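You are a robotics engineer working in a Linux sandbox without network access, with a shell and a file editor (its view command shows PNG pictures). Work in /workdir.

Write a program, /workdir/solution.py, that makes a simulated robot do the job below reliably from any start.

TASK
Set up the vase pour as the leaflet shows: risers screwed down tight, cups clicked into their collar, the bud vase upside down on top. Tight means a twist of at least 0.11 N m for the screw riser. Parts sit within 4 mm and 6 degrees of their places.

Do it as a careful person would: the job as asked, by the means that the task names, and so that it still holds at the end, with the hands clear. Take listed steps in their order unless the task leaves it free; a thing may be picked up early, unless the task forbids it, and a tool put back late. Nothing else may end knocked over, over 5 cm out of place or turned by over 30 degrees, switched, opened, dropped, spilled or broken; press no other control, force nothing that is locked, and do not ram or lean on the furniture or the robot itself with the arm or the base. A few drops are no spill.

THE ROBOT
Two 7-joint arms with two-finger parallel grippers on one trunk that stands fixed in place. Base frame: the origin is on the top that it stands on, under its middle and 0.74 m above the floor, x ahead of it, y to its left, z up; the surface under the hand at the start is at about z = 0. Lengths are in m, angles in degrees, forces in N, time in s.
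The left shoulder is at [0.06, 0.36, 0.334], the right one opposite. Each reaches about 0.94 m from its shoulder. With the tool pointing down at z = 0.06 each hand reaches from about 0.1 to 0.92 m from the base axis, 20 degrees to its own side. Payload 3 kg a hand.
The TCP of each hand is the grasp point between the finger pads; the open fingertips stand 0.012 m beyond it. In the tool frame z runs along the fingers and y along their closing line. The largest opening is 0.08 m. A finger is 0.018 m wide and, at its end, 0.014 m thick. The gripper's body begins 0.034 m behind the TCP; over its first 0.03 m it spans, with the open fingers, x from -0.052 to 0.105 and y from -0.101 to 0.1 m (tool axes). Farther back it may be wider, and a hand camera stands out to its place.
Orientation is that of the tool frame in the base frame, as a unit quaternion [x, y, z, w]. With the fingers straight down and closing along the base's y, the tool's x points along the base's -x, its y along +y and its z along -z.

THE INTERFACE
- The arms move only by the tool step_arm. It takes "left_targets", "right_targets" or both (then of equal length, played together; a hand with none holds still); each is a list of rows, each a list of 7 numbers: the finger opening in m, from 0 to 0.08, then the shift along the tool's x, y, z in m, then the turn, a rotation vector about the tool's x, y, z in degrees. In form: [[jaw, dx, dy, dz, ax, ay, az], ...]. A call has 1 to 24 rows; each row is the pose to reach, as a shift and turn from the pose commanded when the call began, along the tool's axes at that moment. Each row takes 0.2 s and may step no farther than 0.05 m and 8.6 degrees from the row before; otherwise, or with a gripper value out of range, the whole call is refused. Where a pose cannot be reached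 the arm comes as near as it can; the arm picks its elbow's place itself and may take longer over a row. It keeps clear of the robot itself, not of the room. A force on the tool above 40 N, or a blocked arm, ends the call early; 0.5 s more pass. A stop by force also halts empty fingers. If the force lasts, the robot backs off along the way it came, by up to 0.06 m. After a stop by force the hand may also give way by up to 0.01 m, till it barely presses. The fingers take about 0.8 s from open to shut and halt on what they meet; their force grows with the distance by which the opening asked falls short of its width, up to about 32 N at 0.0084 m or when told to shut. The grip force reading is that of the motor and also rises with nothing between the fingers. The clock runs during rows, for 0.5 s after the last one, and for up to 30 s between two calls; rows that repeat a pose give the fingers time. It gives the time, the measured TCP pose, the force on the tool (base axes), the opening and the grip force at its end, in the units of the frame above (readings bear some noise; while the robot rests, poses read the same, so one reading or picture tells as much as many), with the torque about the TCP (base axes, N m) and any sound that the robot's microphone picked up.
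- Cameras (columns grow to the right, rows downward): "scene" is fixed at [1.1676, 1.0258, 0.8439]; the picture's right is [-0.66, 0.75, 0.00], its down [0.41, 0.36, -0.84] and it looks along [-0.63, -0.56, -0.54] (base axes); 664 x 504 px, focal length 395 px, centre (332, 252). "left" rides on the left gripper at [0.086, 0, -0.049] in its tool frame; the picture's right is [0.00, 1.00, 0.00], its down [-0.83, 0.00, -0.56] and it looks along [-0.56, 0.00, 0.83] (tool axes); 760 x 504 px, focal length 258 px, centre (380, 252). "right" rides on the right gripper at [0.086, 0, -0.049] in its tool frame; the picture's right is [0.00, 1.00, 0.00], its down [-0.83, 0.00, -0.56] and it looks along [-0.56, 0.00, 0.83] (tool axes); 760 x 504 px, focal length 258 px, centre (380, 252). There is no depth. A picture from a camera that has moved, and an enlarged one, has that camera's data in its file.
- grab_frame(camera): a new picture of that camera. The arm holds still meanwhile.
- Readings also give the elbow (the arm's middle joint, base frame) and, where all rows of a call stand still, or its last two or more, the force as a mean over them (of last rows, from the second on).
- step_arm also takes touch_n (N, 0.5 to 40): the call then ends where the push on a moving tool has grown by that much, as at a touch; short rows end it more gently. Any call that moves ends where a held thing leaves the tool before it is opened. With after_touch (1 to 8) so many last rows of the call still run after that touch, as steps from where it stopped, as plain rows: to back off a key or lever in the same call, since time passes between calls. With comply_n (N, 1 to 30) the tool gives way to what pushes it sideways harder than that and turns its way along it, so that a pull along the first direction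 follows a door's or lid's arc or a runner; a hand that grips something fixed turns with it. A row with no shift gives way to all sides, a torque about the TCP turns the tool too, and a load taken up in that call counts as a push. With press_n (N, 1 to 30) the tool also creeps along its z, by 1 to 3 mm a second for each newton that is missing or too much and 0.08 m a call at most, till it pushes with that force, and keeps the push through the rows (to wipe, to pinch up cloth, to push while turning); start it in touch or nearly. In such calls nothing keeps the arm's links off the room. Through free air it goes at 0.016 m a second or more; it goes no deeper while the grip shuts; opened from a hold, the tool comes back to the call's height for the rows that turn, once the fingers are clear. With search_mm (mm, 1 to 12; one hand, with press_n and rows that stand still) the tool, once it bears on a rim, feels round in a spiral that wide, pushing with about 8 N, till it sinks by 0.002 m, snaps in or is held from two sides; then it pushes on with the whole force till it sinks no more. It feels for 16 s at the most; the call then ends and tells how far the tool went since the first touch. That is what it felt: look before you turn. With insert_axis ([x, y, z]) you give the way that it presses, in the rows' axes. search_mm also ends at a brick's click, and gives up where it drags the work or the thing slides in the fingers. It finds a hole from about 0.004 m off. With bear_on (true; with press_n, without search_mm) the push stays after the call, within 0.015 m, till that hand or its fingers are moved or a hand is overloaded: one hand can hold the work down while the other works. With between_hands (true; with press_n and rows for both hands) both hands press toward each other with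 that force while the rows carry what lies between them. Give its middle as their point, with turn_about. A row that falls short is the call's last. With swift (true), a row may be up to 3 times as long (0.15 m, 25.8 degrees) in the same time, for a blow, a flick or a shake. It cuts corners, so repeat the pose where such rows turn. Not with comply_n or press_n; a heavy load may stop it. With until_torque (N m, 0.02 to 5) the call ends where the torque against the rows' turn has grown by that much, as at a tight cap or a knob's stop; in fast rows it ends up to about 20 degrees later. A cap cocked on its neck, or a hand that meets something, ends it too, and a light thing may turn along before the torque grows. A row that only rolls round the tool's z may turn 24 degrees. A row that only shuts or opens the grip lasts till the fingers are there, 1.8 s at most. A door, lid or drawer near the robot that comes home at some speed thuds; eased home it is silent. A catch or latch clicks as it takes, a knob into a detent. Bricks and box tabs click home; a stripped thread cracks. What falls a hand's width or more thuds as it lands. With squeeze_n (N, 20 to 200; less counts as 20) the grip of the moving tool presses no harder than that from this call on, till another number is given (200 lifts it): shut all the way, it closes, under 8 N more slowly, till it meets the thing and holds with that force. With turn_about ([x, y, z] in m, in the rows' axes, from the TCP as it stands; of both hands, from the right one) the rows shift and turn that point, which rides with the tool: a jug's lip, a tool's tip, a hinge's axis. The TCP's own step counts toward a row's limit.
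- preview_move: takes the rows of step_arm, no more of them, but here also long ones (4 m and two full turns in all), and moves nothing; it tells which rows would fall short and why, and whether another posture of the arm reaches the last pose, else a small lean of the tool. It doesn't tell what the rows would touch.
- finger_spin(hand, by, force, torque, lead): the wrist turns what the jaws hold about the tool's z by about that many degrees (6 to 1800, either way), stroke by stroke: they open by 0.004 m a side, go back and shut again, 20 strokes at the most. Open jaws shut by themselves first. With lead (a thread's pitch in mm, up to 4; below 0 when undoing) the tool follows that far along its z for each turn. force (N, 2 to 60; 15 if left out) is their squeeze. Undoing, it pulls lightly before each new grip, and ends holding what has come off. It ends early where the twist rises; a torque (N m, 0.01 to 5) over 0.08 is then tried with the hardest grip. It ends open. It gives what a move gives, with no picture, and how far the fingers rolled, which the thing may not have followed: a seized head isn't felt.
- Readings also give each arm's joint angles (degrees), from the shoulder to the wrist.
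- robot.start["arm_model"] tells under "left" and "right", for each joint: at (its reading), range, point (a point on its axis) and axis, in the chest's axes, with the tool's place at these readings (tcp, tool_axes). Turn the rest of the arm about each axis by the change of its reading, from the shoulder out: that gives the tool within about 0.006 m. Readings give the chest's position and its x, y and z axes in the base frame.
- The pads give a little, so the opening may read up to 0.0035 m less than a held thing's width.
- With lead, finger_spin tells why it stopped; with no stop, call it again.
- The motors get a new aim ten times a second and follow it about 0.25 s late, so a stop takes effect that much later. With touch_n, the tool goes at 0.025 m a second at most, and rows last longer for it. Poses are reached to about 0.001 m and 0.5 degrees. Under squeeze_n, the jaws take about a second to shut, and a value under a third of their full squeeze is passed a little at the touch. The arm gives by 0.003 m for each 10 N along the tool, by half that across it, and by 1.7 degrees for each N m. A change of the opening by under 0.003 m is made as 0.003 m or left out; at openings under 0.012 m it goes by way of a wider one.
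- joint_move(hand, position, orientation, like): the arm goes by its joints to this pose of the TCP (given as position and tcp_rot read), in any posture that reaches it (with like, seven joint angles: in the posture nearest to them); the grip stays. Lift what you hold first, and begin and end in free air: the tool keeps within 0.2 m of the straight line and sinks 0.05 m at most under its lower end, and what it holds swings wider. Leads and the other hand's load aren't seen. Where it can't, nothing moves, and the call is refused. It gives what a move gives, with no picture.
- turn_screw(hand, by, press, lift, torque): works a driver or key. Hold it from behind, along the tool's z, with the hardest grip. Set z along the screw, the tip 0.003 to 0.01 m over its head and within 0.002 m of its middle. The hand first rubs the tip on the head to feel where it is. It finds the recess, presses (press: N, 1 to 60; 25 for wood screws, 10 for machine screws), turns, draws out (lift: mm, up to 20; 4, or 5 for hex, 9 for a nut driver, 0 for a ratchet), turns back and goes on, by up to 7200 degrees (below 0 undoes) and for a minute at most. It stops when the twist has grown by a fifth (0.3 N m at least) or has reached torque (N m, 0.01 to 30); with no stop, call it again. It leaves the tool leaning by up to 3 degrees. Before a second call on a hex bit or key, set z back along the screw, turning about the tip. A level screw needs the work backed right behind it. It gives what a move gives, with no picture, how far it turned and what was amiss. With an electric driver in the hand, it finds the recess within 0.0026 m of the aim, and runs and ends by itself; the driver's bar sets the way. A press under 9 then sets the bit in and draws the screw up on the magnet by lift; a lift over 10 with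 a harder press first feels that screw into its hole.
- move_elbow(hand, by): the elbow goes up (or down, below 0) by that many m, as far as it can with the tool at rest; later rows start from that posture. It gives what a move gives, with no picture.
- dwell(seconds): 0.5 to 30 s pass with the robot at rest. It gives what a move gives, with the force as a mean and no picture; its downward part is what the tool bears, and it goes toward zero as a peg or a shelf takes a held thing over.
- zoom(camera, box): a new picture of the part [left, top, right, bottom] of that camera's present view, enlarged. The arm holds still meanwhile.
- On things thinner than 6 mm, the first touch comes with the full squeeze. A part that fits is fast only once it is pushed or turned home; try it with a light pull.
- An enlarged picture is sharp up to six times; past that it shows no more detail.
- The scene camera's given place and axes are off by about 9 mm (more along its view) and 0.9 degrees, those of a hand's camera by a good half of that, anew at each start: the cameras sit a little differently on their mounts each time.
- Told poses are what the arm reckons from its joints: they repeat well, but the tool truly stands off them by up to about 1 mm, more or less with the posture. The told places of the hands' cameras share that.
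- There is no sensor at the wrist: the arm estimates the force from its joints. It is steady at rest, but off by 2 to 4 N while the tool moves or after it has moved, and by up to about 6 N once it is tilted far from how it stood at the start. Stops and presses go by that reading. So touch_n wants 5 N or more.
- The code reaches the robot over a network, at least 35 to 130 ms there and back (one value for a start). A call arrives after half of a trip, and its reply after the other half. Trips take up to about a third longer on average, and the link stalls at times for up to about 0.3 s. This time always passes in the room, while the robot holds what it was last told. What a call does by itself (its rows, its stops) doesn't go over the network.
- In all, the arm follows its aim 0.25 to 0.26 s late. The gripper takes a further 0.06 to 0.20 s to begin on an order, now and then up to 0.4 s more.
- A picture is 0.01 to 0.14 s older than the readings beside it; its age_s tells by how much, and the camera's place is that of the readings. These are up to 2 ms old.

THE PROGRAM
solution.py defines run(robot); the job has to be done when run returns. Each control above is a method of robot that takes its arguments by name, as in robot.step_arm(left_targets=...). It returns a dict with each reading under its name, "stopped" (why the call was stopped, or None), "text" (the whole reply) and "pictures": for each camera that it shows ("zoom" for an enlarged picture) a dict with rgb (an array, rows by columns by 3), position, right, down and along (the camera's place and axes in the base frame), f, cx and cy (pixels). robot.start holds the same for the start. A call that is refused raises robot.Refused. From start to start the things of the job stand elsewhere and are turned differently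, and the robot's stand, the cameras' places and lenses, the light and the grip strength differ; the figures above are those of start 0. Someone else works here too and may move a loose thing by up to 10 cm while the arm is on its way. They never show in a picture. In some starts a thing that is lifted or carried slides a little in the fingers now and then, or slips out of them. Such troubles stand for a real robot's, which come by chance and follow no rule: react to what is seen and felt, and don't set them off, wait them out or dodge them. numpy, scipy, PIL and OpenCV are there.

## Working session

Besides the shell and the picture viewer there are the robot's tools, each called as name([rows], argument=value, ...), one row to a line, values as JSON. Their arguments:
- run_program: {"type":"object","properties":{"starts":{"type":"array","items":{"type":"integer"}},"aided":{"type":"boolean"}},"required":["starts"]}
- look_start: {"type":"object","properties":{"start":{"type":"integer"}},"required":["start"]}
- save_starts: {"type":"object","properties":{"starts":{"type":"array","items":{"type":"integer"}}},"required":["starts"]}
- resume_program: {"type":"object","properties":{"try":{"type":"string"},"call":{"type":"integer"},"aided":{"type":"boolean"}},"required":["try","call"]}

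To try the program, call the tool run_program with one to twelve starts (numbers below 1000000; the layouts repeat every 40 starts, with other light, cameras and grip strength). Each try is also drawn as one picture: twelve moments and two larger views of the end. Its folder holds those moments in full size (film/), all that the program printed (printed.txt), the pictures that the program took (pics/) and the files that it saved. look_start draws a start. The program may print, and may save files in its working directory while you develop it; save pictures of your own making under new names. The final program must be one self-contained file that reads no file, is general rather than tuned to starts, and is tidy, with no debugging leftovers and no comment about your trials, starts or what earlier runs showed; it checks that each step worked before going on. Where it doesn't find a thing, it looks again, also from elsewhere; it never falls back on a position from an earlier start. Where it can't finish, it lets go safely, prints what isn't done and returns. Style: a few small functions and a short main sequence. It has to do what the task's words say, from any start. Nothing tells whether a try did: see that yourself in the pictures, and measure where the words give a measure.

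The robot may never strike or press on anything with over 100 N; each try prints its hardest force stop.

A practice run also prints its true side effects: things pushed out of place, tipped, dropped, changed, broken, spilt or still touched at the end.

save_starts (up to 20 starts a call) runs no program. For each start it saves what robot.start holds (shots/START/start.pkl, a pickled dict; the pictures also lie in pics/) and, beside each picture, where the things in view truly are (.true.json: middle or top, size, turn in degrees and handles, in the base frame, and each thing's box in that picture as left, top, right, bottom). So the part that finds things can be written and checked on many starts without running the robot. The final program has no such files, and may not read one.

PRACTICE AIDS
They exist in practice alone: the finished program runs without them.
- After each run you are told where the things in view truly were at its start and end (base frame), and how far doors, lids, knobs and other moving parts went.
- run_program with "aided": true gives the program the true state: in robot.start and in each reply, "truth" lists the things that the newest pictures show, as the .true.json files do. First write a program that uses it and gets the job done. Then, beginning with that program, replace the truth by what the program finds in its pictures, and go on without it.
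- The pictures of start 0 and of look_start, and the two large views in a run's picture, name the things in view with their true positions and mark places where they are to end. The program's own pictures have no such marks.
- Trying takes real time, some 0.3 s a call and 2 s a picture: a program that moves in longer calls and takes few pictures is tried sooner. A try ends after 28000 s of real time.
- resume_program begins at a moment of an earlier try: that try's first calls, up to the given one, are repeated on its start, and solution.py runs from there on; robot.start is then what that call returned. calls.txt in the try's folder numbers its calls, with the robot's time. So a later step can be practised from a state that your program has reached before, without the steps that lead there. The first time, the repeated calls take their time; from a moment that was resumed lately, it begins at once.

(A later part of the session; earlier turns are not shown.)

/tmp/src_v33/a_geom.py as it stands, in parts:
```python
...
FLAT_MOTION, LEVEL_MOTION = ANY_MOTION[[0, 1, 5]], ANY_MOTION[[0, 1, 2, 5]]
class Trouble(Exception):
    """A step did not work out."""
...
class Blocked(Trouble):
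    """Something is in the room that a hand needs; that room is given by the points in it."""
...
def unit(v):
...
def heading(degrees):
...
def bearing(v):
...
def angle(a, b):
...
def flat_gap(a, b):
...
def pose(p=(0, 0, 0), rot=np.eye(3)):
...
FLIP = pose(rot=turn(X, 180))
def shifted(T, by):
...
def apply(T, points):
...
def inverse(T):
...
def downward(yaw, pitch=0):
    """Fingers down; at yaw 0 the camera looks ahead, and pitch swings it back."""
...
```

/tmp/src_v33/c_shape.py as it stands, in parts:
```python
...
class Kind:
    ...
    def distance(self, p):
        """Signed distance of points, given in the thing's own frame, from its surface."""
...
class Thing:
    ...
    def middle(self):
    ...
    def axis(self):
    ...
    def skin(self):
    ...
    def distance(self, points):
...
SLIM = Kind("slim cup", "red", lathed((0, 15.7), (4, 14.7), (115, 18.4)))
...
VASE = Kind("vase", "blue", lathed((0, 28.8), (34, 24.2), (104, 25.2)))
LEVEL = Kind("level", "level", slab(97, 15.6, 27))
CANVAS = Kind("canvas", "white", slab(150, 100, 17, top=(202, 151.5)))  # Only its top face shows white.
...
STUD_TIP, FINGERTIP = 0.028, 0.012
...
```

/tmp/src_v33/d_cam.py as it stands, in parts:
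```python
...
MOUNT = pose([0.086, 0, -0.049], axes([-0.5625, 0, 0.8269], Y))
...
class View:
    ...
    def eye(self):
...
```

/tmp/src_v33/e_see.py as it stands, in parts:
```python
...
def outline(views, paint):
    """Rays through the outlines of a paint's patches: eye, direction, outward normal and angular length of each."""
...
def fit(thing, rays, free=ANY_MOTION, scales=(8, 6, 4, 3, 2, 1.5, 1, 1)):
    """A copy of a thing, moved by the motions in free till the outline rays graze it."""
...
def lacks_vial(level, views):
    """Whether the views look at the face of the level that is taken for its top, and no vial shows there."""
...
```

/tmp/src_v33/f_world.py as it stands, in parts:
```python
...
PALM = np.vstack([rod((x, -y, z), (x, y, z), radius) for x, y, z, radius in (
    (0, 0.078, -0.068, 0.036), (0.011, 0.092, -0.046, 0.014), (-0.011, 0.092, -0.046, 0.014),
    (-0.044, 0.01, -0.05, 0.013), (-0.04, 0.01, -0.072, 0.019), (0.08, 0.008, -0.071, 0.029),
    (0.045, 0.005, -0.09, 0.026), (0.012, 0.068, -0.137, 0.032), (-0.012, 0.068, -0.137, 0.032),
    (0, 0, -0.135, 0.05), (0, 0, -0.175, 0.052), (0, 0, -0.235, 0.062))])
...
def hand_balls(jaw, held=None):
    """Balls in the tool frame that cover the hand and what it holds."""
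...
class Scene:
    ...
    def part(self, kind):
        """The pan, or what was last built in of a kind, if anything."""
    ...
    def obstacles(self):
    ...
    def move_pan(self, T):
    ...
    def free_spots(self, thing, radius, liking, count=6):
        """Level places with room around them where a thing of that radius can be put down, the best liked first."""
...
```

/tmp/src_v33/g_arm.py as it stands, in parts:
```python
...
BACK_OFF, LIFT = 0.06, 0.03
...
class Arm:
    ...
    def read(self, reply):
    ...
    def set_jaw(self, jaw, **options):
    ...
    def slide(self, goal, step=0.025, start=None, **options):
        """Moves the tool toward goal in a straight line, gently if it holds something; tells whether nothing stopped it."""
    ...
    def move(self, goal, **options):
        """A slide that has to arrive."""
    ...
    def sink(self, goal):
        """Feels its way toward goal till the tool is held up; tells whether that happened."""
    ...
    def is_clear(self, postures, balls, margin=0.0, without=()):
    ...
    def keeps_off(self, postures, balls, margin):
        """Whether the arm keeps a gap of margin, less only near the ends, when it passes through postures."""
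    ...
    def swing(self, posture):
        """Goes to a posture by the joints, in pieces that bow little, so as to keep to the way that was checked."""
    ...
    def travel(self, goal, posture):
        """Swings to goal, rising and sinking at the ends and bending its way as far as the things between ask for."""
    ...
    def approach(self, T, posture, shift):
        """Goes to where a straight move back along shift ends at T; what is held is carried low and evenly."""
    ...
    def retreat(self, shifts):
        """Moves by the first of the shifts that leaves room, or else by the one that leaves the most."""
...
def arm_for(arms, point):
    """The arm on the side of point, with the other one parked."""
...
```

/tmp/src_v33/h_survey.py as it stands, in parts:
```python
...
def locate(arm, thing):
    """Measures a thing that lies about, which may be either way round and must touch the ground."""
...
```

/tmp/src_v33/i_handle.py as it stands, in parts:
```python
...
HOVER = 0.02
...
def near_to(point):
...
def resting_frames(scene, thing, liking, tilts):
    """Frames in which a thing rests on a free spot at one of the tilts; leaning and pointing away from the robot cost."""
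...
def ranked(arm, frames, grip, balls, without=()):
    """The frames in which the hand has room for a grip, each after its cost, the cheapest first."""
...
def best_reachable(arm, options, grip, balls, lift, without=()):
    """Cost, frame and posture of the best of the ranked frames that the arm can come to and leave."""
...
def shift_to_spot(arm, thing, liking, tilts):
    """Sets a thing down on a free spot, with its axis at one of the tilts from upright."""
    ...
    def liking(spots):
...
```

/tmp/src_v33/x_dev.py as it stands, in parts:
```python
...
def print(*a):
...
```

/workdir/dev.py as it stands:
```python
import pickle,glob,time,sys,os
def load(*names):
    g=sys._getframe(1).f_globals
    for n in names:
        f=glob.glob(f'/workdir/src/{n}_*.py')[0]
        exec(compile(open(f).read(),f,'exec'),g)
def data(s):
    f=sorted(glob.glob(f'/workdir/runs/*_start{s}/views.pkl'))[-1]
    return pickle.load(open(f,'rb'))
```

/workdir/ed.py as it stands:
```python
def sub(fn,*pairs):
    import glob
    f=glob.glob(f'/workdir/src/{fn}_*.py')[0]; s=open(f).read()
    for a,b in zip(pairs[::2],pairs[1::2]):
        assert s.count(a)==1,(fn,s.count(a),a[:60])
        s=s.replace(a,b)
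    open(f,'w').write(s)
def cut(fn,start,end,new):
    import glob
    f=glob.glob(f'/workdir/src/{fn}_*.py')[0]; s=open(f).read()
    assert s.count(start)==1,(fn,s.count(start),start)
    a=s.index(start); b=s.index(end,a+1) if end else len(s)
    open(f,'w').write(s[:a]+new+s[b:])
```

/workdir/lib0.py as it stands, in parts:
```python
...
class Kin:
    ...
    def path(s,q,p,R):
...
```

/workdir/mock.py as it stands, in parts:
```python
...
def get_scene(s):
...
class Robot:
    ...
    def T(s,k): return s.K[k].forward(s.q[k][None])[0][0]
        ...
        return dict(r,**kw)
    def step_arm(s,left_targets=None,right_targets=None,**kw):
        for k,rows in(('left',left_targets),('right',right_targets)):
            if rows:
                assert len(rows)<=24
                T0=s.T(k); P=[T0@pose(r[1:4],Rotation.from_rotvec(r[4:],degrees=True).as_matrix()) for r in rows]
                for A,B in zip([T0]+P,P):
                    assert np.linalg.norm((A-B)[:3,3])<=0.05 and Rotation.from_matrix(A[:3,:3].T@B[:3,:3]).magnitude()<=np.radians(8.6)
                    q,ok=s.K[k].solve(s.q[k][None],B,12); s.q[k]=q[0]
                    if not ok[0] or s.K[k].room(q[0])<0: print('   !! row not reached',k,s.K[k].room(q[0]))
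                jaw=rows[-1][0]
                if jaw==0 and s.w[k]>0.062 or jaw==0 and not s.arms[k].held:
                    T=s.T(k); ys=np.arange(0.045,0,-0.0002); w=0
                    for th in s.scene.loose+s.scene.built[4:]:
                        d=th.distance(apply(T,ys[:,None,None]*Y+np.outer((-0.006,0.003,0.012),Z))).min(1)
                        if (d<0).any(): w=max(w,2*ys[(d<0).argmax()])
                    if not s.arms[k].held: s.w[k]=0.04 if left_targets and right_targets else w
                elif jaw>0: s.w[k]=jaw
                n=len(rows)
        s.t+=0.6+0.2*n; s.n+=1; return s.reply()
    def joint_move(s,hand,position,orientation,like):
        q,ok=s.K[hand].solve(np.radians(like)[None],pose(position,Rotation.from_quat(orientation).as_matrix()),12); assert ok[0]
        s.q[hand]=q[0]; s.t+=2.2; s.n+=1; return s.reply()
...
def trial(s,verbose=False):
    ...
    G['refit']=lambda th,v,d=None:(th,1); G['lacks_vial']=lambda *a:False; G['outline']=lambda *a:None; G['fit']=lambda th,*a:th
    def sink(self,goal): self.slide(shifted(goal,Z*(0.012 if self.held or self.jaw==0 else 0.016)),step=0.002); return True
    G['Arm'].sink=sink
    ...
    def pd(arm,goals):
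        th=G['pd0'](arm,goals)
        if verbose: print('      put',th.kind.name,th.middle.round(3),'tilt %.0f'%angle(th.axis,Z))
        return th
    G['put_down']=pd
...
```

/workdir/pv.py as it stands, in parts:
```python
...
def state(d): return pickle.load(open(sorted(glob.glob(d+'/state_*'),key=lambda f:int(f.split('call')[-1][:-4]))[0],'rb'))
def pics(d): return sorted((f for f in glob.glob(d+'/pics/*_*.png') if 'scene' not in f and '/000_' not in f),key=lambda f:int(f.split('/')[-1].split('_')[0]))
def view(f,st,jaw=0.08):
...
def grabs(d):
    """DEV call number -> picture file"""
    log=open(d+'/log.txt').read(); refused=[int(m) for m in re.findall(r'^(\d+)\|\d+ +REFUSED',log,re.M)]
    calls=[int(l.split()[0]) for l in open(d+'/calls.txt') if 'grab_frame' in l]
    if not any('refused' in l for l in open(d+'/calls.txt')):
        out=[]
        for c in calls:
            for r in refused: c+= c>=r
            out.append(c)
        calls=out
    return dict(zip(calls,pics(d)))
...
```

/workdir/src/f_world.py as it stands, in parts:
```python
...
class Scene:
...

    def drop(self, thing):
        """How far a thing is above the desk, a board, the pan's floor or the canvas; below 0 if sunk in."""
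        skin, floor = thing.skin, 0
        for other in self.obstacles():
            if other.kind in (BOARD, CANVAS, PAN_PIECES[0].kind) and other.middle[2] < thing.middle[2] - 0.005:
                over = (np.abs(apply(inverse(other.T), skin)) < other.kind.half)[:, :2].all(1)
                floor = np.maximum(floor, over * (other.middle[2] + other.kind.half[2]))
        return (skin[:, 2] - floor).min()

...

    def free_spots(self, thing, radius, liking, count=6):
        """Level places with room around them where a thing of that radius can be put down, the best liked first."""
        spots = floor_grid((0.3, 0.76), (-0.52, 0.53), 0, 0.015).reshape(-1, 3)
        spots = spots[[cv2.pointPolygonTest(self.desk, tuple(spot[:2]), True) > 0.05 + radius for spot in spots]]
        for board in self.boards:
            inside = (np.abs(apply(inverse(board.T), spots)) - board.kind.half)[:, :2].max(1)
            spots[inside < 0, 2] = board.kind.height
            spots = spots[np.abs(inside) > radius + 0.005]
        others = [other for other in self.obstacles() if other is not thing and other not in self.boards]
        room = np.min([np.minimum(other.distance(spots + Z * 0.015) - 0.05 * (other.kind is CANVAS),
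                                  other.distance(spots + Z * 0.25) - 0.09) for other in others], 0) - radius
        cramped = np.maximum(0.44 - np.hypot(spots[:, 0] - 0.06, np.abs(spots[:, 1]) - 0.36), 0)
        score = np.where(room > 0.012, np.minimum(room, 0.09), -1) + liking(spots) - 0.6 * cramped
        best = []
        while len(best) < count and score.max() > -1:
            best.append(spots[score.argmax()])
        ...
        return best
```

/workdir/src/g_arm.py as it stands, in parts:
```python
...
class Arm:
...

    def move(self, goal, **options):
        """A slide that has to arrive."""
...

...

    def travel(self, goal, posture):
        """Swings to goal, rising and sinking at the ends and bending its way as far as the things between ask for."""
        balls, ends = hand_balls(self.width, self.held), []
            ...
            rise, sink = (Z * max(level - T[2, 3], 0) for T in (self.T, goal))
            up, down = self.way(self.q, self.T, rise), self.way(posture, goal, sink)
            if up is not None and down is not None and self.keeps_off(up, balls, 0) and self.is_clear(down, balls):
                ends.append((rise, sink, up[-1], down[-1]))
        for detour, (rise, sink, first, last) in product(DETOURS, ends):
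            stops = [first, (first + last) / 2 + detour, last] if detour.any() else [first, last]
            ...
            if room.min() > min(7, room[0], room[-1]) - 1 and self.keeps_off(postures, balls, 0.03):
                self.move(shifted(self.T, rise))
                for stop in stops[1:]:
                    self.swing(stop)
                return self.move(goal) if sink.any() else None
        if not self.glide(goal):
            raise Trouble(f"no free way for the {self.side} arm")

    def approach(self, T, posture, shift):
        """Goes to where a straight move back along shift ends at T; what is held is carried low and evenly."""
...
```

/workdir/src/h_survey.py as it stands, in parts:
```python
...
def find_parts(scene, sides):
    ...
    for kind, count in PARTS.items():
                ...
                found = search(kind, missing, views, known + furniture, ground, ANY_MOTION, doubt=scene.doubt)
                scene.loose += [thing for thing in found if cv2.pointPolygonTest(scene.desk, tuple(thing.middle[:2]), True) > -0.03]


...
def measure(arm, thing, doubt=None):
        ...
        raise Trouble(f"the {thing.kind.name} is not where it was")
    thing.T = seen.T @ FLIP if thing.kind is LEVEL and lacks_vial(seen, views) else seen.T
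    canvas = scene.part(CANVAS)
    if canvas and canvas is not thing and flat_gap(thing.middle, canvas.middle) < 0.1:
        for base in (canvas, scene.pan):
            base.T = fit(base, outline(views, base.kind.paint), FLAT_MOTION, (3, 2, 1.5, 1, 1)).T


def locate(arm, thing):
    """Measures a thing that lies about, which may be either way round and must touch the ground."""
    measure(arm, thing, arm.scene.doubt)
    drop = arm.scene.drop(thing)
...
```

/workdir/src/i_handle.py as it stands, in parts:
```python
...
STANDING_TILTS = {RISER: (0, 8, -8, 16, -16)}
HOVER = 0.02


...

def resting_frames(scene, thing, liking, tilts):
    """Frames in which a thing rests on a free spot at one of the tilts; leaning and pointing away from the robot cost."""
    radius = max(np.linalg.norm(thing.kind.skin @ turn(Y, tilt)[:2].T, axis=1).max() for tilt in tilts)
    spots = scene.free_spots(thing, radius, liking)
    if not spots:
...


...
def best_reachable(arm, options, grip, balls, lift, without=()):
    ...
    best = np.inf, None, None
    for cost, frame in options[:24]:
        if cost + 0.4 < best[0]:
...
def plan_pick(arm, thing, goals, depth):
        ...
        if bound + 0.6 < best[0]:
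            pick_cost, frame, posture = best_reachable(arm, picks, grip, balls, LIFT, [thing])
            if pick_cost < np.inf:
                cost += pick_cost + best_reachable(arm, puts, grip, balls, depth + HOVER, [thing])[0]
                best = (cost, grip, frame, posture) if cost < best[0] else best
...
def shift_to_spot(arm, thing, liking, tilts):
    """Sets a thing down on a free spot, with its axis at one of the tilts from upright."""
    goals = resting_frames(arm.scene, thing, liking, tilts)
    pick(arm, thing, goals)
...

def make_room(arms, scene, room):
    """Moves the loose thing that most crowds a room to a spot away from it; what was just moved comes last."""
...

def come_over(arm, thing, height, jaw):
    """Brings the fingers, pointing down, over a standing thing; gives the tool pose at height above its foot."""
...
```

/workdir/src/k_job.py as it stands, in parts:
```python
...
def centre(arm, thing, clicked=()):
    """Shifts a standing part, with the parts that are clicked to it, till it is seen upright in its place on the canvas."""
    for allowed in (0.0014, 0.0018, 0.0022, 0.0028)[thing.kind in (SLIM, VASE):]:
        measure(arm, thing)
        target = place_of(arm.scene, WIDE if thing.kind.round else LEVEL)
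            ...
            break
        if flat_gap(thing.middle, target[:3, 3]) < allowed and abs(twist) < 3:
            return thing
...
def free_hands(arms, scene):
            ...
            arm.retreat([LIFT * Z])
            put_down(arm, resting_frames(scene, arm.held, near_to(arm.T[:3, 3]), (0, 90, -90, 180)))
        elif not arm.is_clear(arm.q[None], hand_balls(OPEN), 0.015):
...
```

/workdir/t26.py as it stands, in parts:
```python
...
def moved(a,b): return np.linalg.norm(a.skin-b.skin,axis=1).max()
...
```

```bash
cd /workdir; cat runs/033_start21/printed.txt; cat > t55.py <<'E'
from pv import *
import mock
s=int(sys.argv[2]); d=sys.argv[1]; a,b=map(int,sys.argv[3:5])
sc=mock.get_scene(s)
for t in sc.loose: print(t.kind.name,t.middle.round(3),round(angle(t.axis,Z)),round(bearing(t.axis)))
print('pan',sc.pan.middle.round(3),bearing(sc.pan.T[:3,0]),[ (b.middle.round(3),round(bearing(b.T[:3,0]))) for b in sc.boards])
st=state(d); P=pics(d)
C=[int(l.split()[0]) for l in open(d+'/calls.txt') if 'grab_frame' in l]
for c,f in zip(C,P):
    if a<c<b:
        v=view(f,st); T=v.told@inverse(MOUNT); print(c,f.split('/')[-1],T[:3,3].round(3),'z',T[:3,2].round(2),'x',T[:3,0].round(2))
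E
python3 t55.py runs/033_start21 21 230 420 2>&1 | tail -70 | cut -c1-200;  awk '$1>=255 && $1<=400' runs/033_start21/calls.txt | sed 's/ s / /; s/step_arm/s/; s/joint_move/j/; s/grab_frame/G/' | tr '\n' ';' | cut -c1-3000
```

```text
Setback: the wide cup is in the way
Setback: the left hand was held up
canvas [0.579 0.3   0.044] 0 0
wide cup [0.394 0.226 0.047] 0 0
vase [0.304 0.363 0.054] 180 -180
slim cup [ 0.451 -0.277  0.026] 88 -179
riser [ 0.655 -0.403  0.027] 91 -142
riser [ 0.461 -0.204  0.021] 105 87
riser [ 0.568 -0.321  0.027] 89 124
riser [ 0.633 -0.303  0.033] 0 0
collar [ 0.655 -0.193  0.018] 13 49
level [ 0.561 -0.233  0.024] 0 0
pan [0.492 0.037 0.01 ] 89.6106061256705 [(array([ 0.524, -0.324,  0.004]), 8), (array([0.529, 0.299, 0.004]), 0)]
233 266_right.png [ 0.633 -0.304  0.094] z [ 0.  0. -1.] x [-0.97  0.26  0.  ]
236 269_right.png [ 0.633 -0.304  0.034] z [-0.   -0.01 -1.  ] x [-0.97  0.26 -0.  ]
238 271_right.png [ 0.632 -0.304  0.064] z [-0.   -0.01 -1.  ] x [-0.97  0.26  0.  ]
243 276_right.png [0.454 0.097 0.073] z [ 0. -0. -1.] x [-1.  0. -0.]
252 286_left.png [0.437 0.114 0.175] z [-0.29  0.01 -0.96] x [-0.96  0.04  0.29]
254 288_left.png [0.445 0.334 0.175] z [-0.29  0.01 -0.96] x [-0.96  0.04  0.29]
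256 290_left.png [0.392 0.226 0.13 ] z [-0.  0. -1.] x [-0.97  0.26  0.  ]
259 293_left.png [0.394 0.226 0.071] z [ 0.   -0.01 -1.  ] x [-0.96  0.27 -0.  ]
261 295_left.png [0.392 0.226 0.1  ] z [ 0.   -0.01 -1.  ] x [-0.96  0.26 -0.  ]
265 299_left.png [0.464 0.515 0.081] z [-0.  0. -1.] x [-1.   -0.01  0.  ]
275 309_right.png [ 0.653 -0.009  0.235] z [-0.13 -0.26 -0.96] x [-0.45 -0.85  0.29]
277 311_right.png [0.364 0.142 0.235] z [-0.13 -0.26 -0.96] x [-0.44 -0.85  0.29]
279 314_right.png [0.574 0.103 0.17 ] z [-0.1  -0.28 -0.96] x [-0.34 -0.89  0.3 ]
281 316_right.png [0.368 0.181 0.171] z [-0.1  -0.27 -0.96] x [-0.33 -0.9   0.29]
297 334_right.png [ 0.63  -0.063  0.235] z [-0.22 -0.2  -0.96] x [-0.71 -0.64  0.29]
299 336_right.png [0.409 0.18  0.235] z [-0.22 -0.2  -0.96] x [-0.71 -0.64  0.3 ]
303 341_left.png [0.609 0.173 0.196] z [-0.29  0.03 -0.96] x [-0.95  0.11  0.29]
305 343_left.png [0.637 0.418 0.196] z [-0.29  0.03 -0.96] x [-0.95  0.11  0.29]
311 349_right.png [0.517 0.211 0.096] z [ 0.12  0.12 -0.99] x [-0.7  -0.69 -0.17]
312 350_left.png [0.639 0.389 0.096] z [-0.12 -0.12 -0.98] x [-0.7  -0.69  0.17]
337 376_right.png [ 0.63  -0.063  0.235] z [-0.21 -0.2  -0.96] x [-0.71 -0.64  0.29]
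339 378_right.png [0.408 0.179 0.235] z [-0.21 -0.2  -0.96] x [-0.71 -0.65  0.29]
341 380_right.png [ 0.608 -0.029  0.204] z [-0.22 -0.19 -0.96] x [-0.71 -0.64  0.29]
343 382_right.png [0.442 0.154 0.204] z [-0.21 -0.2  -0.96] x [-0.71 -0.64  0.29]
345 384_right.png [ 0.629 -0.062  0.234] z [-0.21 -0.2  -0.96] x [-0.71 -0.64  0.29]
347 386_right.png [0.409 0.181 0.235] z [-0.21 -0.2  -0.96] x [-0.71 -0.64  0.29]
349 388_right.png [ 0.634 -0.328  0.152] z [-0.28 -0.08 -0.96] x [-0.93 -0.24  0.29]
351 390_right.png [ 0.58  -0.117  0.151] z [-0.28 -0.07 -0.96] x [-0.93 -0.23  0.29]
354 393_right.png [ 0.561 -0.234  0.088] z [ 0. -0. -1.] x [-0.86  0.52 -0.  ]
357 396_right.png [ 0.562 -0.234  0.028] z [-0.  0. -1.] x [-0.86  0.51  0.  ]
359 398_right.png [ 0.561 -0.234  0.058] z [-0. -0. -1.] x [-0.86  0.51  0.  ]
363 402_right.png [ 0.489 -0.048  0.104] z [ 0. -0. -1.] x [-1.    0.02 -0.  ]
371 410_right.png [ 0.594 -0.109  0.206] z [-0.24 -0.17 -0.96] x [-0.77 -0.56  0.29]
373 412_right.png [0.464 0.069 0.206] z [-0.23 -0.18 -0.96] x [-0.78 -0.56  0.29]
387 427_right.png [ 0.594 -0.109  0.208] z [-0.24 -0.17 -0.96] x [-0.78 -0.56  0.29]
389 429_right.png [0.465 0.068 0.207] z [-0.23 -0.17 -0.96] x [-0.77 -0.56  0.29]
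394 434_left.png [ 0.422 -0.12   0.236] z [-0.23  0.17 -0.96] x [-0.76  0.58  0.29]
396 436_left.png [0.621 0.141 0.236] z [-0.23  0.18 -0.96] x [-0.76  0.58  0.29]
398 438_left.png [0.548 0.431 0.166] z [-0.27 -0.11 -0.96] x [-0.89 -0.34  0.29]
400 440_left.png [0.47  0.634 0.166] z [-0.27 -0.11 -0.96] x [-0.89 -0.34  0.29]
402 442_left.png [0.463 0.515 0.122] z [-0. -0. -1.] x [-0.96 -0.26  0.  ]
405 445_left.png [0.464 0.514 0.061] z [ 0.01  0.   -1.  ] x [-0.97 -0.26 -0.01]
407 447_left.png [0.464 0.514 0.091] z [ 0.01  0.   -1.  ] x [-0.97 -0.26 -0.01]
412 452_left.png [0.49  0.032 0.146] z [ 0.  0. -1.] x [-1.  0. -0.]
419 459_left.png [ 0.46  -0.086  0.23 ] z [-0.23  0.18 -0.96] x [-0.76  0.58  0.29]
255 902.1 j;256 902.2 G;257 905.4 s;258 908.2 s;259 908.3 G;260 909.5 s;261 909.5 G;262 916.4 s;263 917.2 s;264 918.0 s;265 918.0 G;266 920.2 s;267 923.3 s;268 924.4 s;269 925.9 s;270 927.5 s;271 929.4 j;272 931.5 s;273 933.4 j;274 936.1 j;275 936.1 G;276 938.0 j;277 938.1 G;278 939.8 j;279 939.9 G;280 941.3 j;281 941.4 G;282 943.7 s;283 945.5 j;284 947.6 s;285 1014.5 finger_spin;286 1078.8 finger_spin;287 1115.3 finger_spin;288 1116.7 s;289 1118.1 s;290 1120.0 j;291 1120.8 s;292 1123.2 s;293 1124.3 s;294 1125.7 s;295 1127.3 s;296 1129.3 j;297 1129.4 G;298 1131.0 j;299 1131.1 G;300 1133.8 j;301 1136.3 j;302 1139.4 j;303 1139.5 G;304 1141.1 j;305 1141.2 G;306 1149.2 j;307 1151.1 j;308 1152.9 j;309 1155.6 j;310 1157.4 j;311 1157.5 G;312 1157.6 G;313 1160.7 s;314 1163.7 s;315 1165.2 s;316 1166.3 dwell;317 1167.3 s;318 1168.4 dwell;319 1170.1 s;320 1171.2 dwell;321 1172.2 s;322 1173.3 dwell;323 1174.2 s;324 1175.3 dwell;325 1180.7 s;326 1182.5 s;327 1183.3 s;328 1186.1 s;329 1187.3 s;330 1189.7 s;331 1190.8 dwell;332 1192.2 s;333 1193.6 s;334 1196.8 j;335 1198.6 j;336 1200.5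 j;337 1200.6 G;338 1202.2 j;339 1202.3 G;340 1203.9 j;341 1204.0 G;342 1205.4 j;343 1205.4 G;344 1207.8 j;345 1207.9 G;346 1209.5 j;347 1209.5 G;348 1212.7 j;349 1212.8 G;350 1215.0 j;351 1215.1 G;352 1217.8 s;353 1219.5 j;354 1219.6 G;355 1222.7 s;356 1224.0 s;357 1224.1 G;358 1225.3 s;359 1225.4 G;360 1227.2 s;361 1231.2 s;362 1232.0 s;363 1232.1 G;364 1233.5 s;365 1236.6 s;366 1237.8 s;367 1239.0 s;368 1240.6 s;369 1242.0 s;370 1244.0 j;371 1244.0 G;372 1245.4 j;373 1245.5 G;374 1247.0 s;375 1248.8 j;376 1250.8 s;377 1252.2 s;378 1253.2 s;379 1254.0 s;380 1254.7 s;381 1256.2 s;382 1257.4 s;383 1258.8 s;384 1260.4 s;385 1262.0 s;386 1263.9 j;387 1264.0 G;388 1266.1 j;389 1266.2 G;390 1268.8 j;391 1270.4 j;392 1272.3 j;393 1274.8 j;394 1274.9 G;395 1276.5 j;396 1276.6 G;397 1278.5 j;398 1278.5 G;399 1280.8 j;400 1280.9 G;
```

View /workdir/runs/033_start21/film.png

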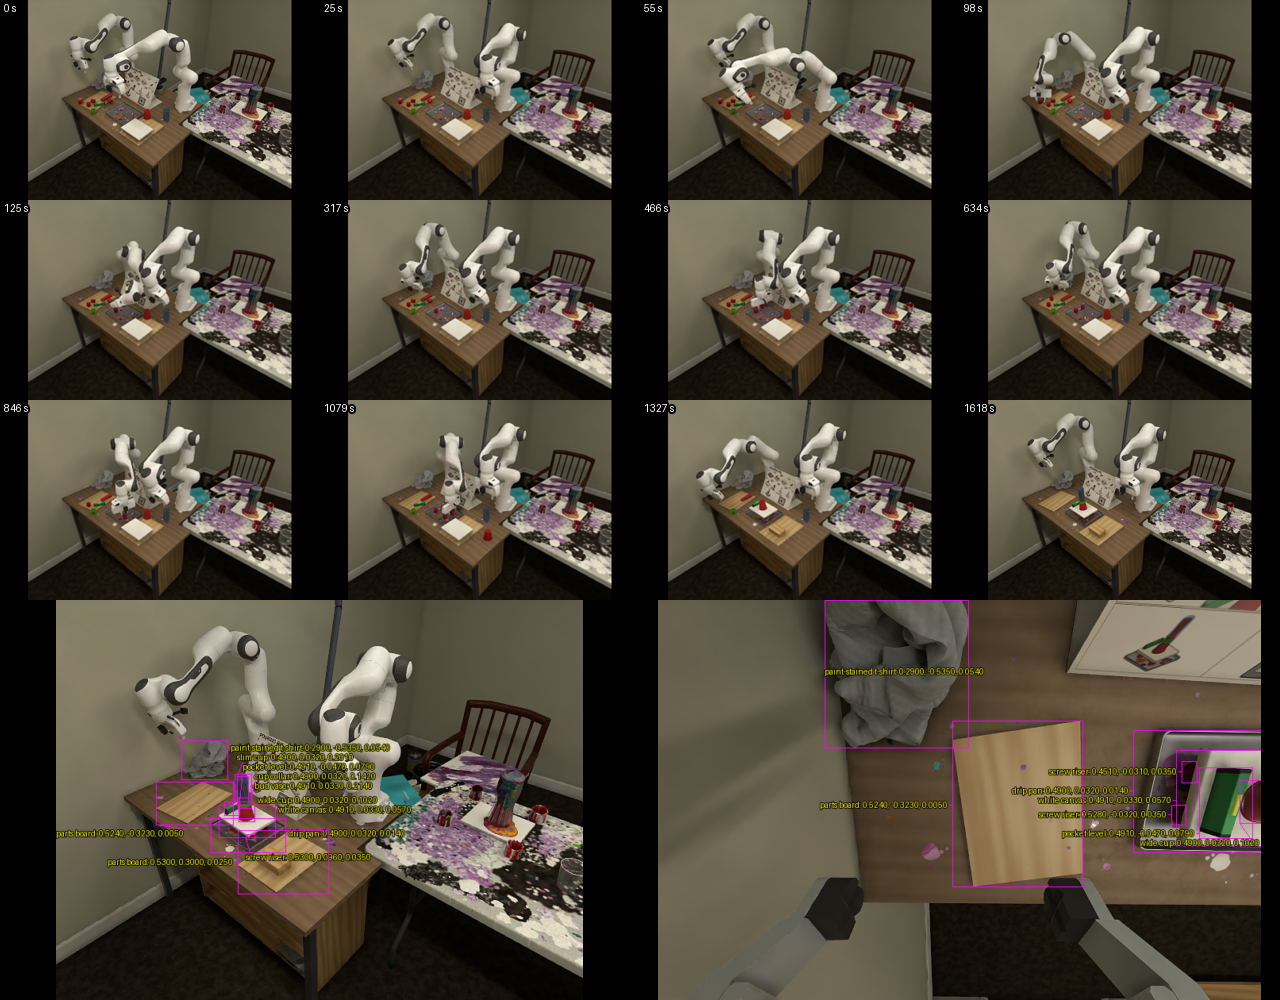

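```bash
cd /workdir; python3 t55.py runs/033_start21 21 470 700 2>&1 | tail -n +12 | cut -c1-200;  awk '$1>=490' runs/033_start21/calls.txt | sed 's/ s / /; s/step_arm/s/; s/joint_move/j/; s/grab_frame/G/' | tr '\n' ';' | cut -c1-3000
```

```text
476 518_right.png [ 0.601 -0.017  0.271] z [-0.21 -0.2  -0.96] x [-0.71 -0.65  0.29]
478 520_right.png [0.453 0.145 0.27 ] z [-0.21 -0.2  -0.96] x [-0.71 -0.65  0.29]
480 522_right.png [ 0.601 -0.017  0.27 ] z [-0.21 -0.2  -0.96] x [-0.71 -0.65  0.29]
482 524_right.png [0.455 0.146 0.27 ] z [-0.21 -0.2  -0.96] x [-0.71 -0.65  0.29]
484 526_right.png [ 0.521 -0.375  0.153] z [-0.29 -0.06 -0.96] x [-0.93 -0.2   0.29]
486 528_right.png [ 0.475 -0.161  0.153] z [-0.29 -0.06 -0.96] x [-0.94 -0.2   0.29]
490 532_right.png [ 0.424 -0.278  0.083] z [ 0.24  0.   -0.97] x [-0.97 -0.01 -0.24]
493 535_right.png [ 0.439 -0.277  0.023] z [ 0.24  0.   -0.97] x [-0.97 -0.01 -0.24]
495 537_right.png [ 0.439 -0.277  0.053] z [ 0.24  0.   -0.97] x [-0.97 -0.02 -0.24]
498 540_right.png [0.491 0.034 0.245] z [-0.48  0.84 -0.26] x [-0.13  0.22  0.97]
521 564_right.png [ 0.602 -0.017  0.33 ] z [-0.22 -0.2  -0.96] x [-0.71 -0.64  0.29]
523 566_right.png [0.454 0.145 0.33 ] z [-0.22 -0.2  -0.96] x [-0.71 -0.64  0.29]
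537 580_right.png [ 0.601 -0.017  0.33 ] z [-0.21 -0.2  -0.96] x [-0.71 -0.64  0.29]
539 582_right.png [0.454 0.144 0.33 ] z [-0.21 -0.2  -0.96] x [-0.71 -0.64  0.29]
545 588_left.png [ 0.46  -0.086  0.271] z [-0.23  0.18 -0.96] x [-0.76  0.59  0.29]
549 592_left.png [0.594 0.09  0.271] z [-0.23  0.18 -0.96] x [-0.76  0.58  0.29]
552 595_left.png [0.351 0.253 0.182] z [-0.29 -0.01 -0.96] x [-0.96 -0.01  0.29]
554 597_left.png [0.35  0.474 0.182] z [-0.29 -0.01 -0.96] x [-0.96 -0.01  0.29]
560 603_right.png [ 0.482 -0.2    0.322] z [-0.37  0.   -0.93] x [-0.93 -0.    0.37]
562 605_right.png [ 0.67  -0.122  0.286] z [-0.44 -0.16 -0.88] x [-0.83 -0.3   0.47]
564 607_right.png [ 0.673 -0.441  0.286] z [-0.47 -0.   -0.88] x [-0.88 -0.    0.47]
566 609_right.png [ 0.481 -0.442  0.312] z [-0.38 -0.   -0.93] x [-0.93 -0.    0.38]
569 612_left.png [0.48  0.199 0.323] z [-0.37 -0.   -0.93] x [-0.93 -0.    0.37]
571 614_left.png [0.669 0.121 0.287] z [-0.44  0.16 -0.88] x [-0.83  0.3   0.47]
573 616_left.png [0.672 0.44  0.287] z [-0.46 -0.   -0.89] x [-0.89  0.    0.46]
575 618_left.png [0.48  0.44  0.313] z [-0.38  0.   -0.93] x [-0.93  0.    0.38]
579 623_left.png [ 0.502 -0.088  0.272] z [-0.28  0.08 -0.96] x [-0.91  0.29  0.29]
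583 627_left.png [0.568 0.122 0.271] z [-0.28  0.09 -0.96] x [-0.91  0.29  0.29]
585 629_left.png [0.371 0.374 0.167] z [-0.43 -0.32 -0.85] x [-0.68 -0.5   0.53]
587 631_left.png [0.242 0.551 0.167] z [-0.43 -0.32 -0.85] x [-0.68 -0.5   0.53]
590 634_left.png [0.236 0.474 0.069] z [-0.   -0.99 -0.13] x [-0.   -0.13  0.99]
593 637_left.png [0.236 0.414 0.061] z [-0.   -0.99 -0.13] x [-0.   -0.13  0.99]
595 639_left.png [0.236 0.414 0.091] z [-0.   -0.99 -0.13] x [-0.   -0.13  0.99]
600 645_left.png [0.49  0.034 0.323] z [-0.26 -0.96  0.13] x [-0.03 -0.13 -0.99]
612 657_left.png [ 0.503 -0.088  0.343] z [-0.28  0.09 -0.96] x [-0.91  0.29  0.29]
614 659_left.png [0.568 0.122 0.343] z [-0.28  0.09 -0.96] x [-0.91  0.29  0.29]
490 1422.7 G;491 1425.8 s;492 1427.5 s;493 1427.6 G;494 1428.8 s;495 1428.9 G;496 1433.5 j;497 1437.2 j;498 1437.3 G;499 1439.0 s;500 1443.4 s;501 1444.5 s;502 1445.7 s;503 1447.1 s;504 1449.1 s;505 1450.9 s;506 1452.5 j;507 1454.1 j;508 1454.9 s;509 1455.7 s;510 1458.0 s;511 1459.2 s;512 1460.3 s;513 1461.5 s;514 1462.7 s;515 1463.9 s;516 1465.1 s;517 1467.1 s;518 1468.0 s;519 1469.7 s;520 1472.0 j;521 1472.1 G;522 1474.2 j;523 1474.3 G;524 1476.4 s;525 1479.1 j;526 1481.1 s;527 1483.0 s;528 1484.0 s;529 1484.8 s;530 1485.6 s;531 1487.1 s;532 1488.3 s;533 1489.5 s;534 1491.1 s;535 1492.5 s;536 1494.4 j;537 1494.5 G;538 1496.6 j;539 1496.7 G;540 1498.7 j;541 1501.2 j;542 1503.7 j;543 1506.1 j;544 1508.1 s;545 1508.1 G;546 1509.4 s;547 1510.7 j;548 1511.9 s;549 1512.0 G;550 1514.7 j;551 1515.7 s;552 1515.8 G;553 1517.7 j;554 1517.7 G;555 1520.8 s;556 1522.9 j;557 1524.2 s;558 1526.6 j;559 1528.3 j;560 1528.4 G;561 1531.9 j;562 1532.0 G;563 1533.7 j;564 1533.8 G;565 1536.1 j;566 1536.2 G;567 1537.4 s;568 1539.1 j;569 1539.2 G;570 1541.9 j;571 1542.0 G;572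 1543.7 j;573 1543.8 G;574 1546.1 j;575 1546.2 G;576 1548.0 s;577 1550.4 j;578 1551.6 s;579 1551.7 G;580 1553.0 s;581 1554.5 j;582 1555.7 s;583 1555.8 G;584 1558.1 j;585 1558.2 G;586 1560.2 j;587 1560.2 G;588 1563.2 s;589 1565.3 j;590 1565.4 G;591 1568.4 s;592 1570.4 s;593 1570.5 G;594 1571.7 s;595 1571.8 G;596 1578.4 s;597 1581.2 j;598 1584.0 j;599 1584.8 s;600 1584.8 G;601 1587.3 s;602 1592.7 s;603 1598.1 s;604 1601.3 s;605 1602.5 s;606 1603.7 s;607 1605.3 s;608 1606.5 s;609 1608.5 s;610 1611.3 j;611 1614.0 j;612 1614.1 G;613 1615.6 j;614 1615.7 G;615 1618.1 j;
```

```bash
cd /workdir; cat > /tmp/e.py <<'E'
import sys; sys.path.insert(0,'/workdir')
from ed import *
# drift of built parts
cut('h','    thing.T = seen.T @ FLIP if thing.kind is LEVEL','\n\ndef locate','''    canvas = scene.part(CANVAS)
    if canvas and canvas is not thing and flat_gap(seen.middle, canvas.middle) < 0.1:
        pan, top = (fit(base, outline(views, base.kind.paint), FLAT_MOTION, (3, 2, 1.5, 1, 1)) for base in (scene.pan, canvas))
        scene.move_pan(pan.T)
        canvas.T = top.T
    thing.T = seen.T @ FLIP if thing.kind is LEVEL and lacks_vial(seen, views) else seen.T
''')
sub('k','''    for allowed in (0.0014, 0.0018, 0.0022, 0.0028)[thing.kind in (SLIM, VASE):]:
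''','''    for tries in np.arange(4) + arm.scene.setbacks // 2 + (thing.kind in (SLIM, VASE)):
''','''        if flat_gap(thing.middle, target[:3, 3]) < allowed and abs(twist) < 3:''',
'''        if flat_gap(thing.middle, target[:3, 3]) < min(0.0014 + 0.0004 * tries, 0.003) and abs(twist) < 3:''')
# rise that falls short, felt sink
sub('g','''    def travel(self, goal, posture):
''','''    def travel(self, goal, posture, may_rise=True):
''','''            up, down = self.way(self.q, self.T, rise), self.way(posture, goal, sink)
            if up is not None and down is not None and self.keeps_off(up, balls, 0) and self.is_clear(down, balls):
                ends.append((rise, sink, up[-1], down[-1]))
''','''            ups = ((shift, self.way(self.q, self.T, shift)) for shift in (rise * may_rise, 0 * rise))
            rise, up = next((shift, up) for shift, up in ups if not shift.any() or up is not None and self.keeps_off(up, balls, 0))
            down = self.way(posture, goal, sink)
            if up is not None and down is not None and self.is_clear(down, balls):
                ends.append((rise, sink, up[-1], down[-1]))
''','''                self.move(shifted(self.T, rise))
                for stop in stops[1:]:
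                    self.swing(stop)
                return self.move(goal) if sink.any() else None
''','''                try:
                    self.move(shifted(self.T, rise))
                except Trouble:
                    return self.travel(goal, posture, may_rise=False)
                for stop in stops[1:]:
                    self.swing(stop)
                return self.move(goal, touch_n=10) if sink.any() else None
''')
# spots within reach
sub('f','def free_spots(self, thing, radius, liking, count=6):','def free_spots(self, thing, radius, liking, shoulder, count=6):',
'''        cramped = np.maximum(0.44 - np.hypot(spots[:, 0] - 0.06, np.abs(spots[:, 1]) - 0.36), 0)
        score = np.where(room > 0.012, np.minimum(room, 0.09), -1) + liking(spots) - 0.6 * cramped
''','''        far = np.linalg.norm((spots - shoulder)[:, :2], axis=1)
        awkward = np.maximum(0.44 - np.hypot(spots[:, 0] - shoulder[0], np.abs(spots[:, 1]) - abs(shoulder[1])), far - 0.68)
        score = np.where((room > 0.012) & (far < 0.75), np.minimum(room, 0.09), -1) + liking(spots) - 0.6 * awkward.clip(0)
''')
sub('i','def resting_frames(scene, thing, liking, tilts):','def resting_frames(arm, thing, liking, tilts):',
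'spots = scene.free_spots(thing, radius, liking)','spots = arm.scene.free_spots(thing, radius, liking, arm.chain.points[0])',
'goals = resting_frames(arm.scene, thing, liking, tilts)','goals = resting_frames(arm, thing, liking, tilts)',
'for cost, frame in options[:24]:','for cost, frame in options:',
'best_reachable(arm, picks, grip, balls, LIFT, [thing])','best_reachable(arm, picks[:24], grip, balls, LIFT, [thing])',
'best_reachable(arm, puts, grip, balls, depth + HOVER, [thing])','best_reachable(arm, puts[:24], grip, balls, depth + HOVER, [thing])')
sub('k','resting_frames(scene, arm.held,','resting_frames(arm, arm.held,')
# shove
sub('i','''def make_room(arms, scene, room):''','''def shoves(scene, thing):
    """Unhindered shifts along the ground that give a thing more room, the best first; what lies goes lengthwise."""
    lies = thing.kind is LEVEL or abs(thing.axis[2]) < 0.7
    length = bearing(thing.axis if thing.kind.round else thing.T[:3, 0])
    others = [other for other in scene.obstacles() if other is not thing and other not in scene.boards]
    options = []
    for veer, far in product((0, 8, -8, 180, 172, 188) if lies else range(0, 360, 20), (0.04, 0.07, 0.1)):
        shift = far * heading(length + veer)
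        track = thing.skin + Z * 0.002 + np.linspace(0, shift, 8)[:, None]
        gaps = scene.gaps(np.insert(track, 3, 0, 2), [thing])
        if np.all(gaps > np.minimum(gaps[0], 0) - 0.002) and cv2.pointPolygonTest(scene.desk, tuple((thing.middle + shift)[:2]), True) > 0.07:
            before, after = np.min([other.distance(track[[0, -1]]) for other in others], 0).clip(0, 0.035).mean(1)
            options.append((after - before - 0.01 * far, shift))
    return [shift for gain, shift in sorted(options, key=lambda option: -option[0]) if gain > 0.001]


def shove(arm, thing):
    """Pushes a thing that is too hemmed in for any grip aside with the fingertips."""
    balls = hand_balls(SHOVE_JAW)
    for shift in shoves(arm.scene, thing):
        way, foot = unit(shift), thing.skin[:, 2].min()
        behind = (thing.middle + way * (((thing.skin - thing.middle) @ way).min() - 0.03)) * (X + Y) + Z * (foot + FINGERTIP)
        frames = [(pose(behind + Z * lift, downward(bearing(way) + yaw, pitch)), 60 * lift)
                  for lift, yaw, pitch in product((0.006, 0.013, 0.023), range(0, 360, 90), (0, 15, -15, 30, -30))]
        for _, tool in ranked(arm, frames, np.eye(4), balls):
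            stroke = shift + way * (0.03 - np.max(apply(tool, balls[len(PALM):, :3])[::4] @ way) + tool[:3, 3] @ way)
            posture = arm.posture(tool, balls, (BACK_OFF * Z, stroke), without=[thing])
            if posture is not None:
                arm.set_jaw(SHOVE_JAW)
                arm.approach(tool, posture, BACK_OFF * Z)
                arm.move(tool, touch_n=8)
                arm.slide(shifted(tool, stroke), touch_n=8)
                thing.T = shifted(thing.T, shift - stroke + (arm.T - tool)[:3, 3] * (X + Y))
                return arm.retreat([BACK_OFF * Z - 0.02 * way, BACK_OFF * Z])
    raise Blocked(f"the {thing.kind.name} cannot be pushed aside", thing.middle)


def make_room(arms, scene, room):''')
E
python3 /tmp/e.py; grep -n "free_spots\|resting_frames" src/*.py | cut -c1-120
```

```text
src/f_world.py:122:    def free_spots(self, thing, radius, liking, shoulder, count=6):
src/i_handle.py:65:def resting_frames(arm, thing, liking, tilts):
src/i_handle.py:68:    spots = arm.scene.free_spots(thing, radius, liking, arm.chain.points[0])
src/i_handle.py:219:    goals = resting_frames(arm, thing, liking, tilts)
src/k_job.py:191:            put_down(arm, resting_frames(arm, arm.held, near_to(arm.T[:3, 3]), (0, 90, -90, 180)))
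```

```bash
cd /workdir; cat > /tmp/e.py <<'E'
import sys; sys.path.insert(0,'/workdir')
from ed import *
cut('g','            ups = ((shift','        for detour, (rise','''            up, down = self.way(self.q, self.T, rise), self.way(posture, goal, sink)
            if not may_rise or up is None or not self.keeps_off(up, balls, 0):
                rise, up = np.zeros(3), [self.q]
            if down is not None and self.is_clear(down, balls):
                ends.append((rise, sink, up[-1], down[-1]))
''')
sub('g','''                try:
                    self.move(shifted(self.T, rise))
                except Trouble:
                    return''','''                if not self.arrives(shifted(self.T, rise)):
                    return''')
cut('g','    def move(self, goal, **options):','    def sink(','''    def arrives(self, goal, **options):
        """Slides to goal, unless the tool is there already; tells whether it got there."""
        return np.abs(goal - self.T).max() < 0.0005 or (
            self.slide(goal, **options) and np.linalg.norm((goal - self.T)[:3, 3]) < 0.005)

    def move(self, goal, **options):
        if not self.arrives(goal, **options):
            raise Trouble(f"the {self.side} hand was held up")

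''')
cut('i','def shoves(scene, thing):','def come_over','''def shoves(scene, thing):
    """Unhindered shifts along the ground that give a thing more room, the best first; what lies goes lengthwise."""
    lies = thing.kind is LEVEL or abs(thing.axis[2]) < 0.7
    length = bearing(thing.axis if thing.kind.round else thing.T[:3, 0])
    others = [other for other in scene.obstacles() if other is not thing and other not in scene.boards]
    options = []
    for veer, far in product((0, 8, -8, 180, 172, 188) if lies else range(0, 360, 20), (0.04, 0.07, 0.1)):
        shift = far * heading(length + veer)
        track = thing.skin + Z * 0.002 + np.linspace(0, shift, 8)[:, None]
        gaps = scene.gaps(np.insert(track, 3, 0, 2), [thing])
        if np.all(gaps > np.minimum(gaps[0], 0) - 0.002) and scene.inland(thing.middle + shift) > 0.07:
            before, after = np.min([other.distance(track[[0, -1]]) for other in others], 0).clip(0, 0.035).mean(1)
            options.append((after - before - 0.01 * far, shift))
    return [shift for gain, shift in sorted(options, key=lambda option: -option[0]) if gain > 0.001]


def shove(arm, thing):
    """Pushes a thing that is too hemmed in for any grip aside with the fingertips."""
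    balls = hand_balls(SHOVE_JAW)
    for shift in shoves(arm.scene, thing):
        way = unit(shift)
        behind = thing.middle + way * (((thing.skin - thing.middle) @ way).min() - 0.03)
        behind[2], stroke = thing.skin[:, 2].min() + FINGERTIP, shift + 0.015 * way
        frames = [(pose(behind + Z * lift, downward(bearing(way) + yaw, pitch)), 60 * lift)
                  for lift, yaw, pitch in product((0.006, 0.013, 0.023), range(0, 360, 90), (0, 15, -15, 30, -30))
                  if lift < np.ptp(thing.skin[:, 2]) - 0.004]
        for _, tool in ranked(arm, frames, np.eye(4), balls):
            if (posture := arm.posture(tool, balls, (BACK_OFF * Z, stroke), without=[thing])) is not None:
                arm.set_jaw(SHOVE_JAW)
                arm.approach(tool, posture, BACK_OFF * Z)
                arm.move(tool, touch_n=8)
                arm.slide(shifted(tool, stroke), touch_n=8)
                thing.T = shifted(thing.T, way * max((arm.T - tool)[:3, 3] @ way - 0.015, 0))
                return arm.retreat([BACK_OFF * Z - 0.02 * way, BACK_OFF * Z])
    raise Blocked(f"the {thing.kind.name} cannot be pushed aside", thing.middle)


def make_room(arms, scene, room):
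    """Moves the loose thing that most crowds a room to a spot away from it; what was just moved comes last."""
    def crowding(thing):
        return thing.middle[2] - thing.distance(room).min() - (flat_gap(thing.middle, scene.cleared) < 0.015)

    def liking(spots):
        apart = np.linalg.norm(spots[:, None] + Z * thing.kind.height - room, axis=2).min(1)
        return near_to(thing.middle)(spots) + np.minimum(apart - max(0.11, thing.distance(room).min() + 0.07), 0)

    things = [thing for thing in scene.loose if thing.kind is not CANVAS and thing.distance(room).min() < 0.25]
    for thing in sorted(things, key=crowding, reverse=True):
        arm = arm_for(arms, thing.middle)
        tilt = 90 * round(angle(locate(arm, thing).axis, Z) / 90)
        with suppress(Blocked):
            scene.cleared = shift_to_spot(arm, thing, liking, {tilt, -tilt % 360}).middle
            return
        if scene.hems_in(thing):
            with suppress(Blocked):
                return shove(arm, thing)
    raise Trouble("nothing can be moved out of the way")


''')
sub('i','HOVER = 0.02\n','HOVER, SHOVE_JAW = 0.02, 0.012\n')
sub('f','''    def drop(self, thing):''','''    def inland(self, point):
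        """How far a point is inside the desk's edge."""
        return cv2.pointPolygonTest(self.desk, tuple(point[:2]), True)

    def hems_in(self, thing):
        """Whether a thing that rests on the desk or a board is close to something that cannot be moved."""
        firm = [other for other in self.obstacles() if other not in self.loose + self.boards]
        return thing.skin[:, 2].min() < 0.015 and min(other.distance(thing.skin).min() for other in firm) < 0.03

    def drop(self, thing):''','''spots = spots[[cv2.pointPolygonTest(self.desk, tuple(spot[:2]), True) > 0.05 + radius for spot in spots]]''',
'''spots = spots[[self.inland(spot) > 0.05 + radius for spot in spots]]''')
sub('h','if cv2.pointPolygonTest(scene.desk, tuple(thing.middle[:2]), True) > -0.03]','if scene.inland(thing.middle) > -0.03]')
E
python3 /tmp/e.py; python3 - <<'E'
s=open('/workdir/mock.py').read()
s=s.replace("    if verbose:\n        if 'gl0'","""    if 'sh0' not in G: G['sh0']=G['shove']
    def sh(arm,th):
        a=th.middle.copy(); t=time.time(); G['sh0'](arm,th); print('      shove',th.kind.name,a.round(3),th.middle.round(3),'tool',arm.T[:3,3].round(3),arm.T[:3,2].round(2),arm.T[:3,1].round(2),'t %.1f'%(time.time()-t))
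    G['shove']=sh
    if verbose:
        if 'gl0'""")
open('/workdir/mock.py','w').write(s)
E
(python3 mock.py 28 > o1.txt 2>&1 & python3 mock.py 26 > o2.txt 2>&1; wait); tail -n 20 o1.txt o2.txt | cut -c1-200
```

```text
==> o1.txt <==
   carry 0.09 turn 1 [([0.58, 0.23], 10, 'out'), ([0.69, 0.39], 10, 'out')] t 4
28 sim 1214 s, calls 299, pics 108, cpu 30 built 10

==> o2.txt <==
Setback: no room to handle the riser
Setback: no room to handle the riser
Setback: no room to handle the riser
Setback: no room to handle the riser
   carry 0.09 turn 94 [([0.59, 0.17], 10, 'out'), ([0.71, 0.32], 10, 'out')] t 5
26 sim 1346 s, calls 362, pics 140, cpu 39 built 10
```

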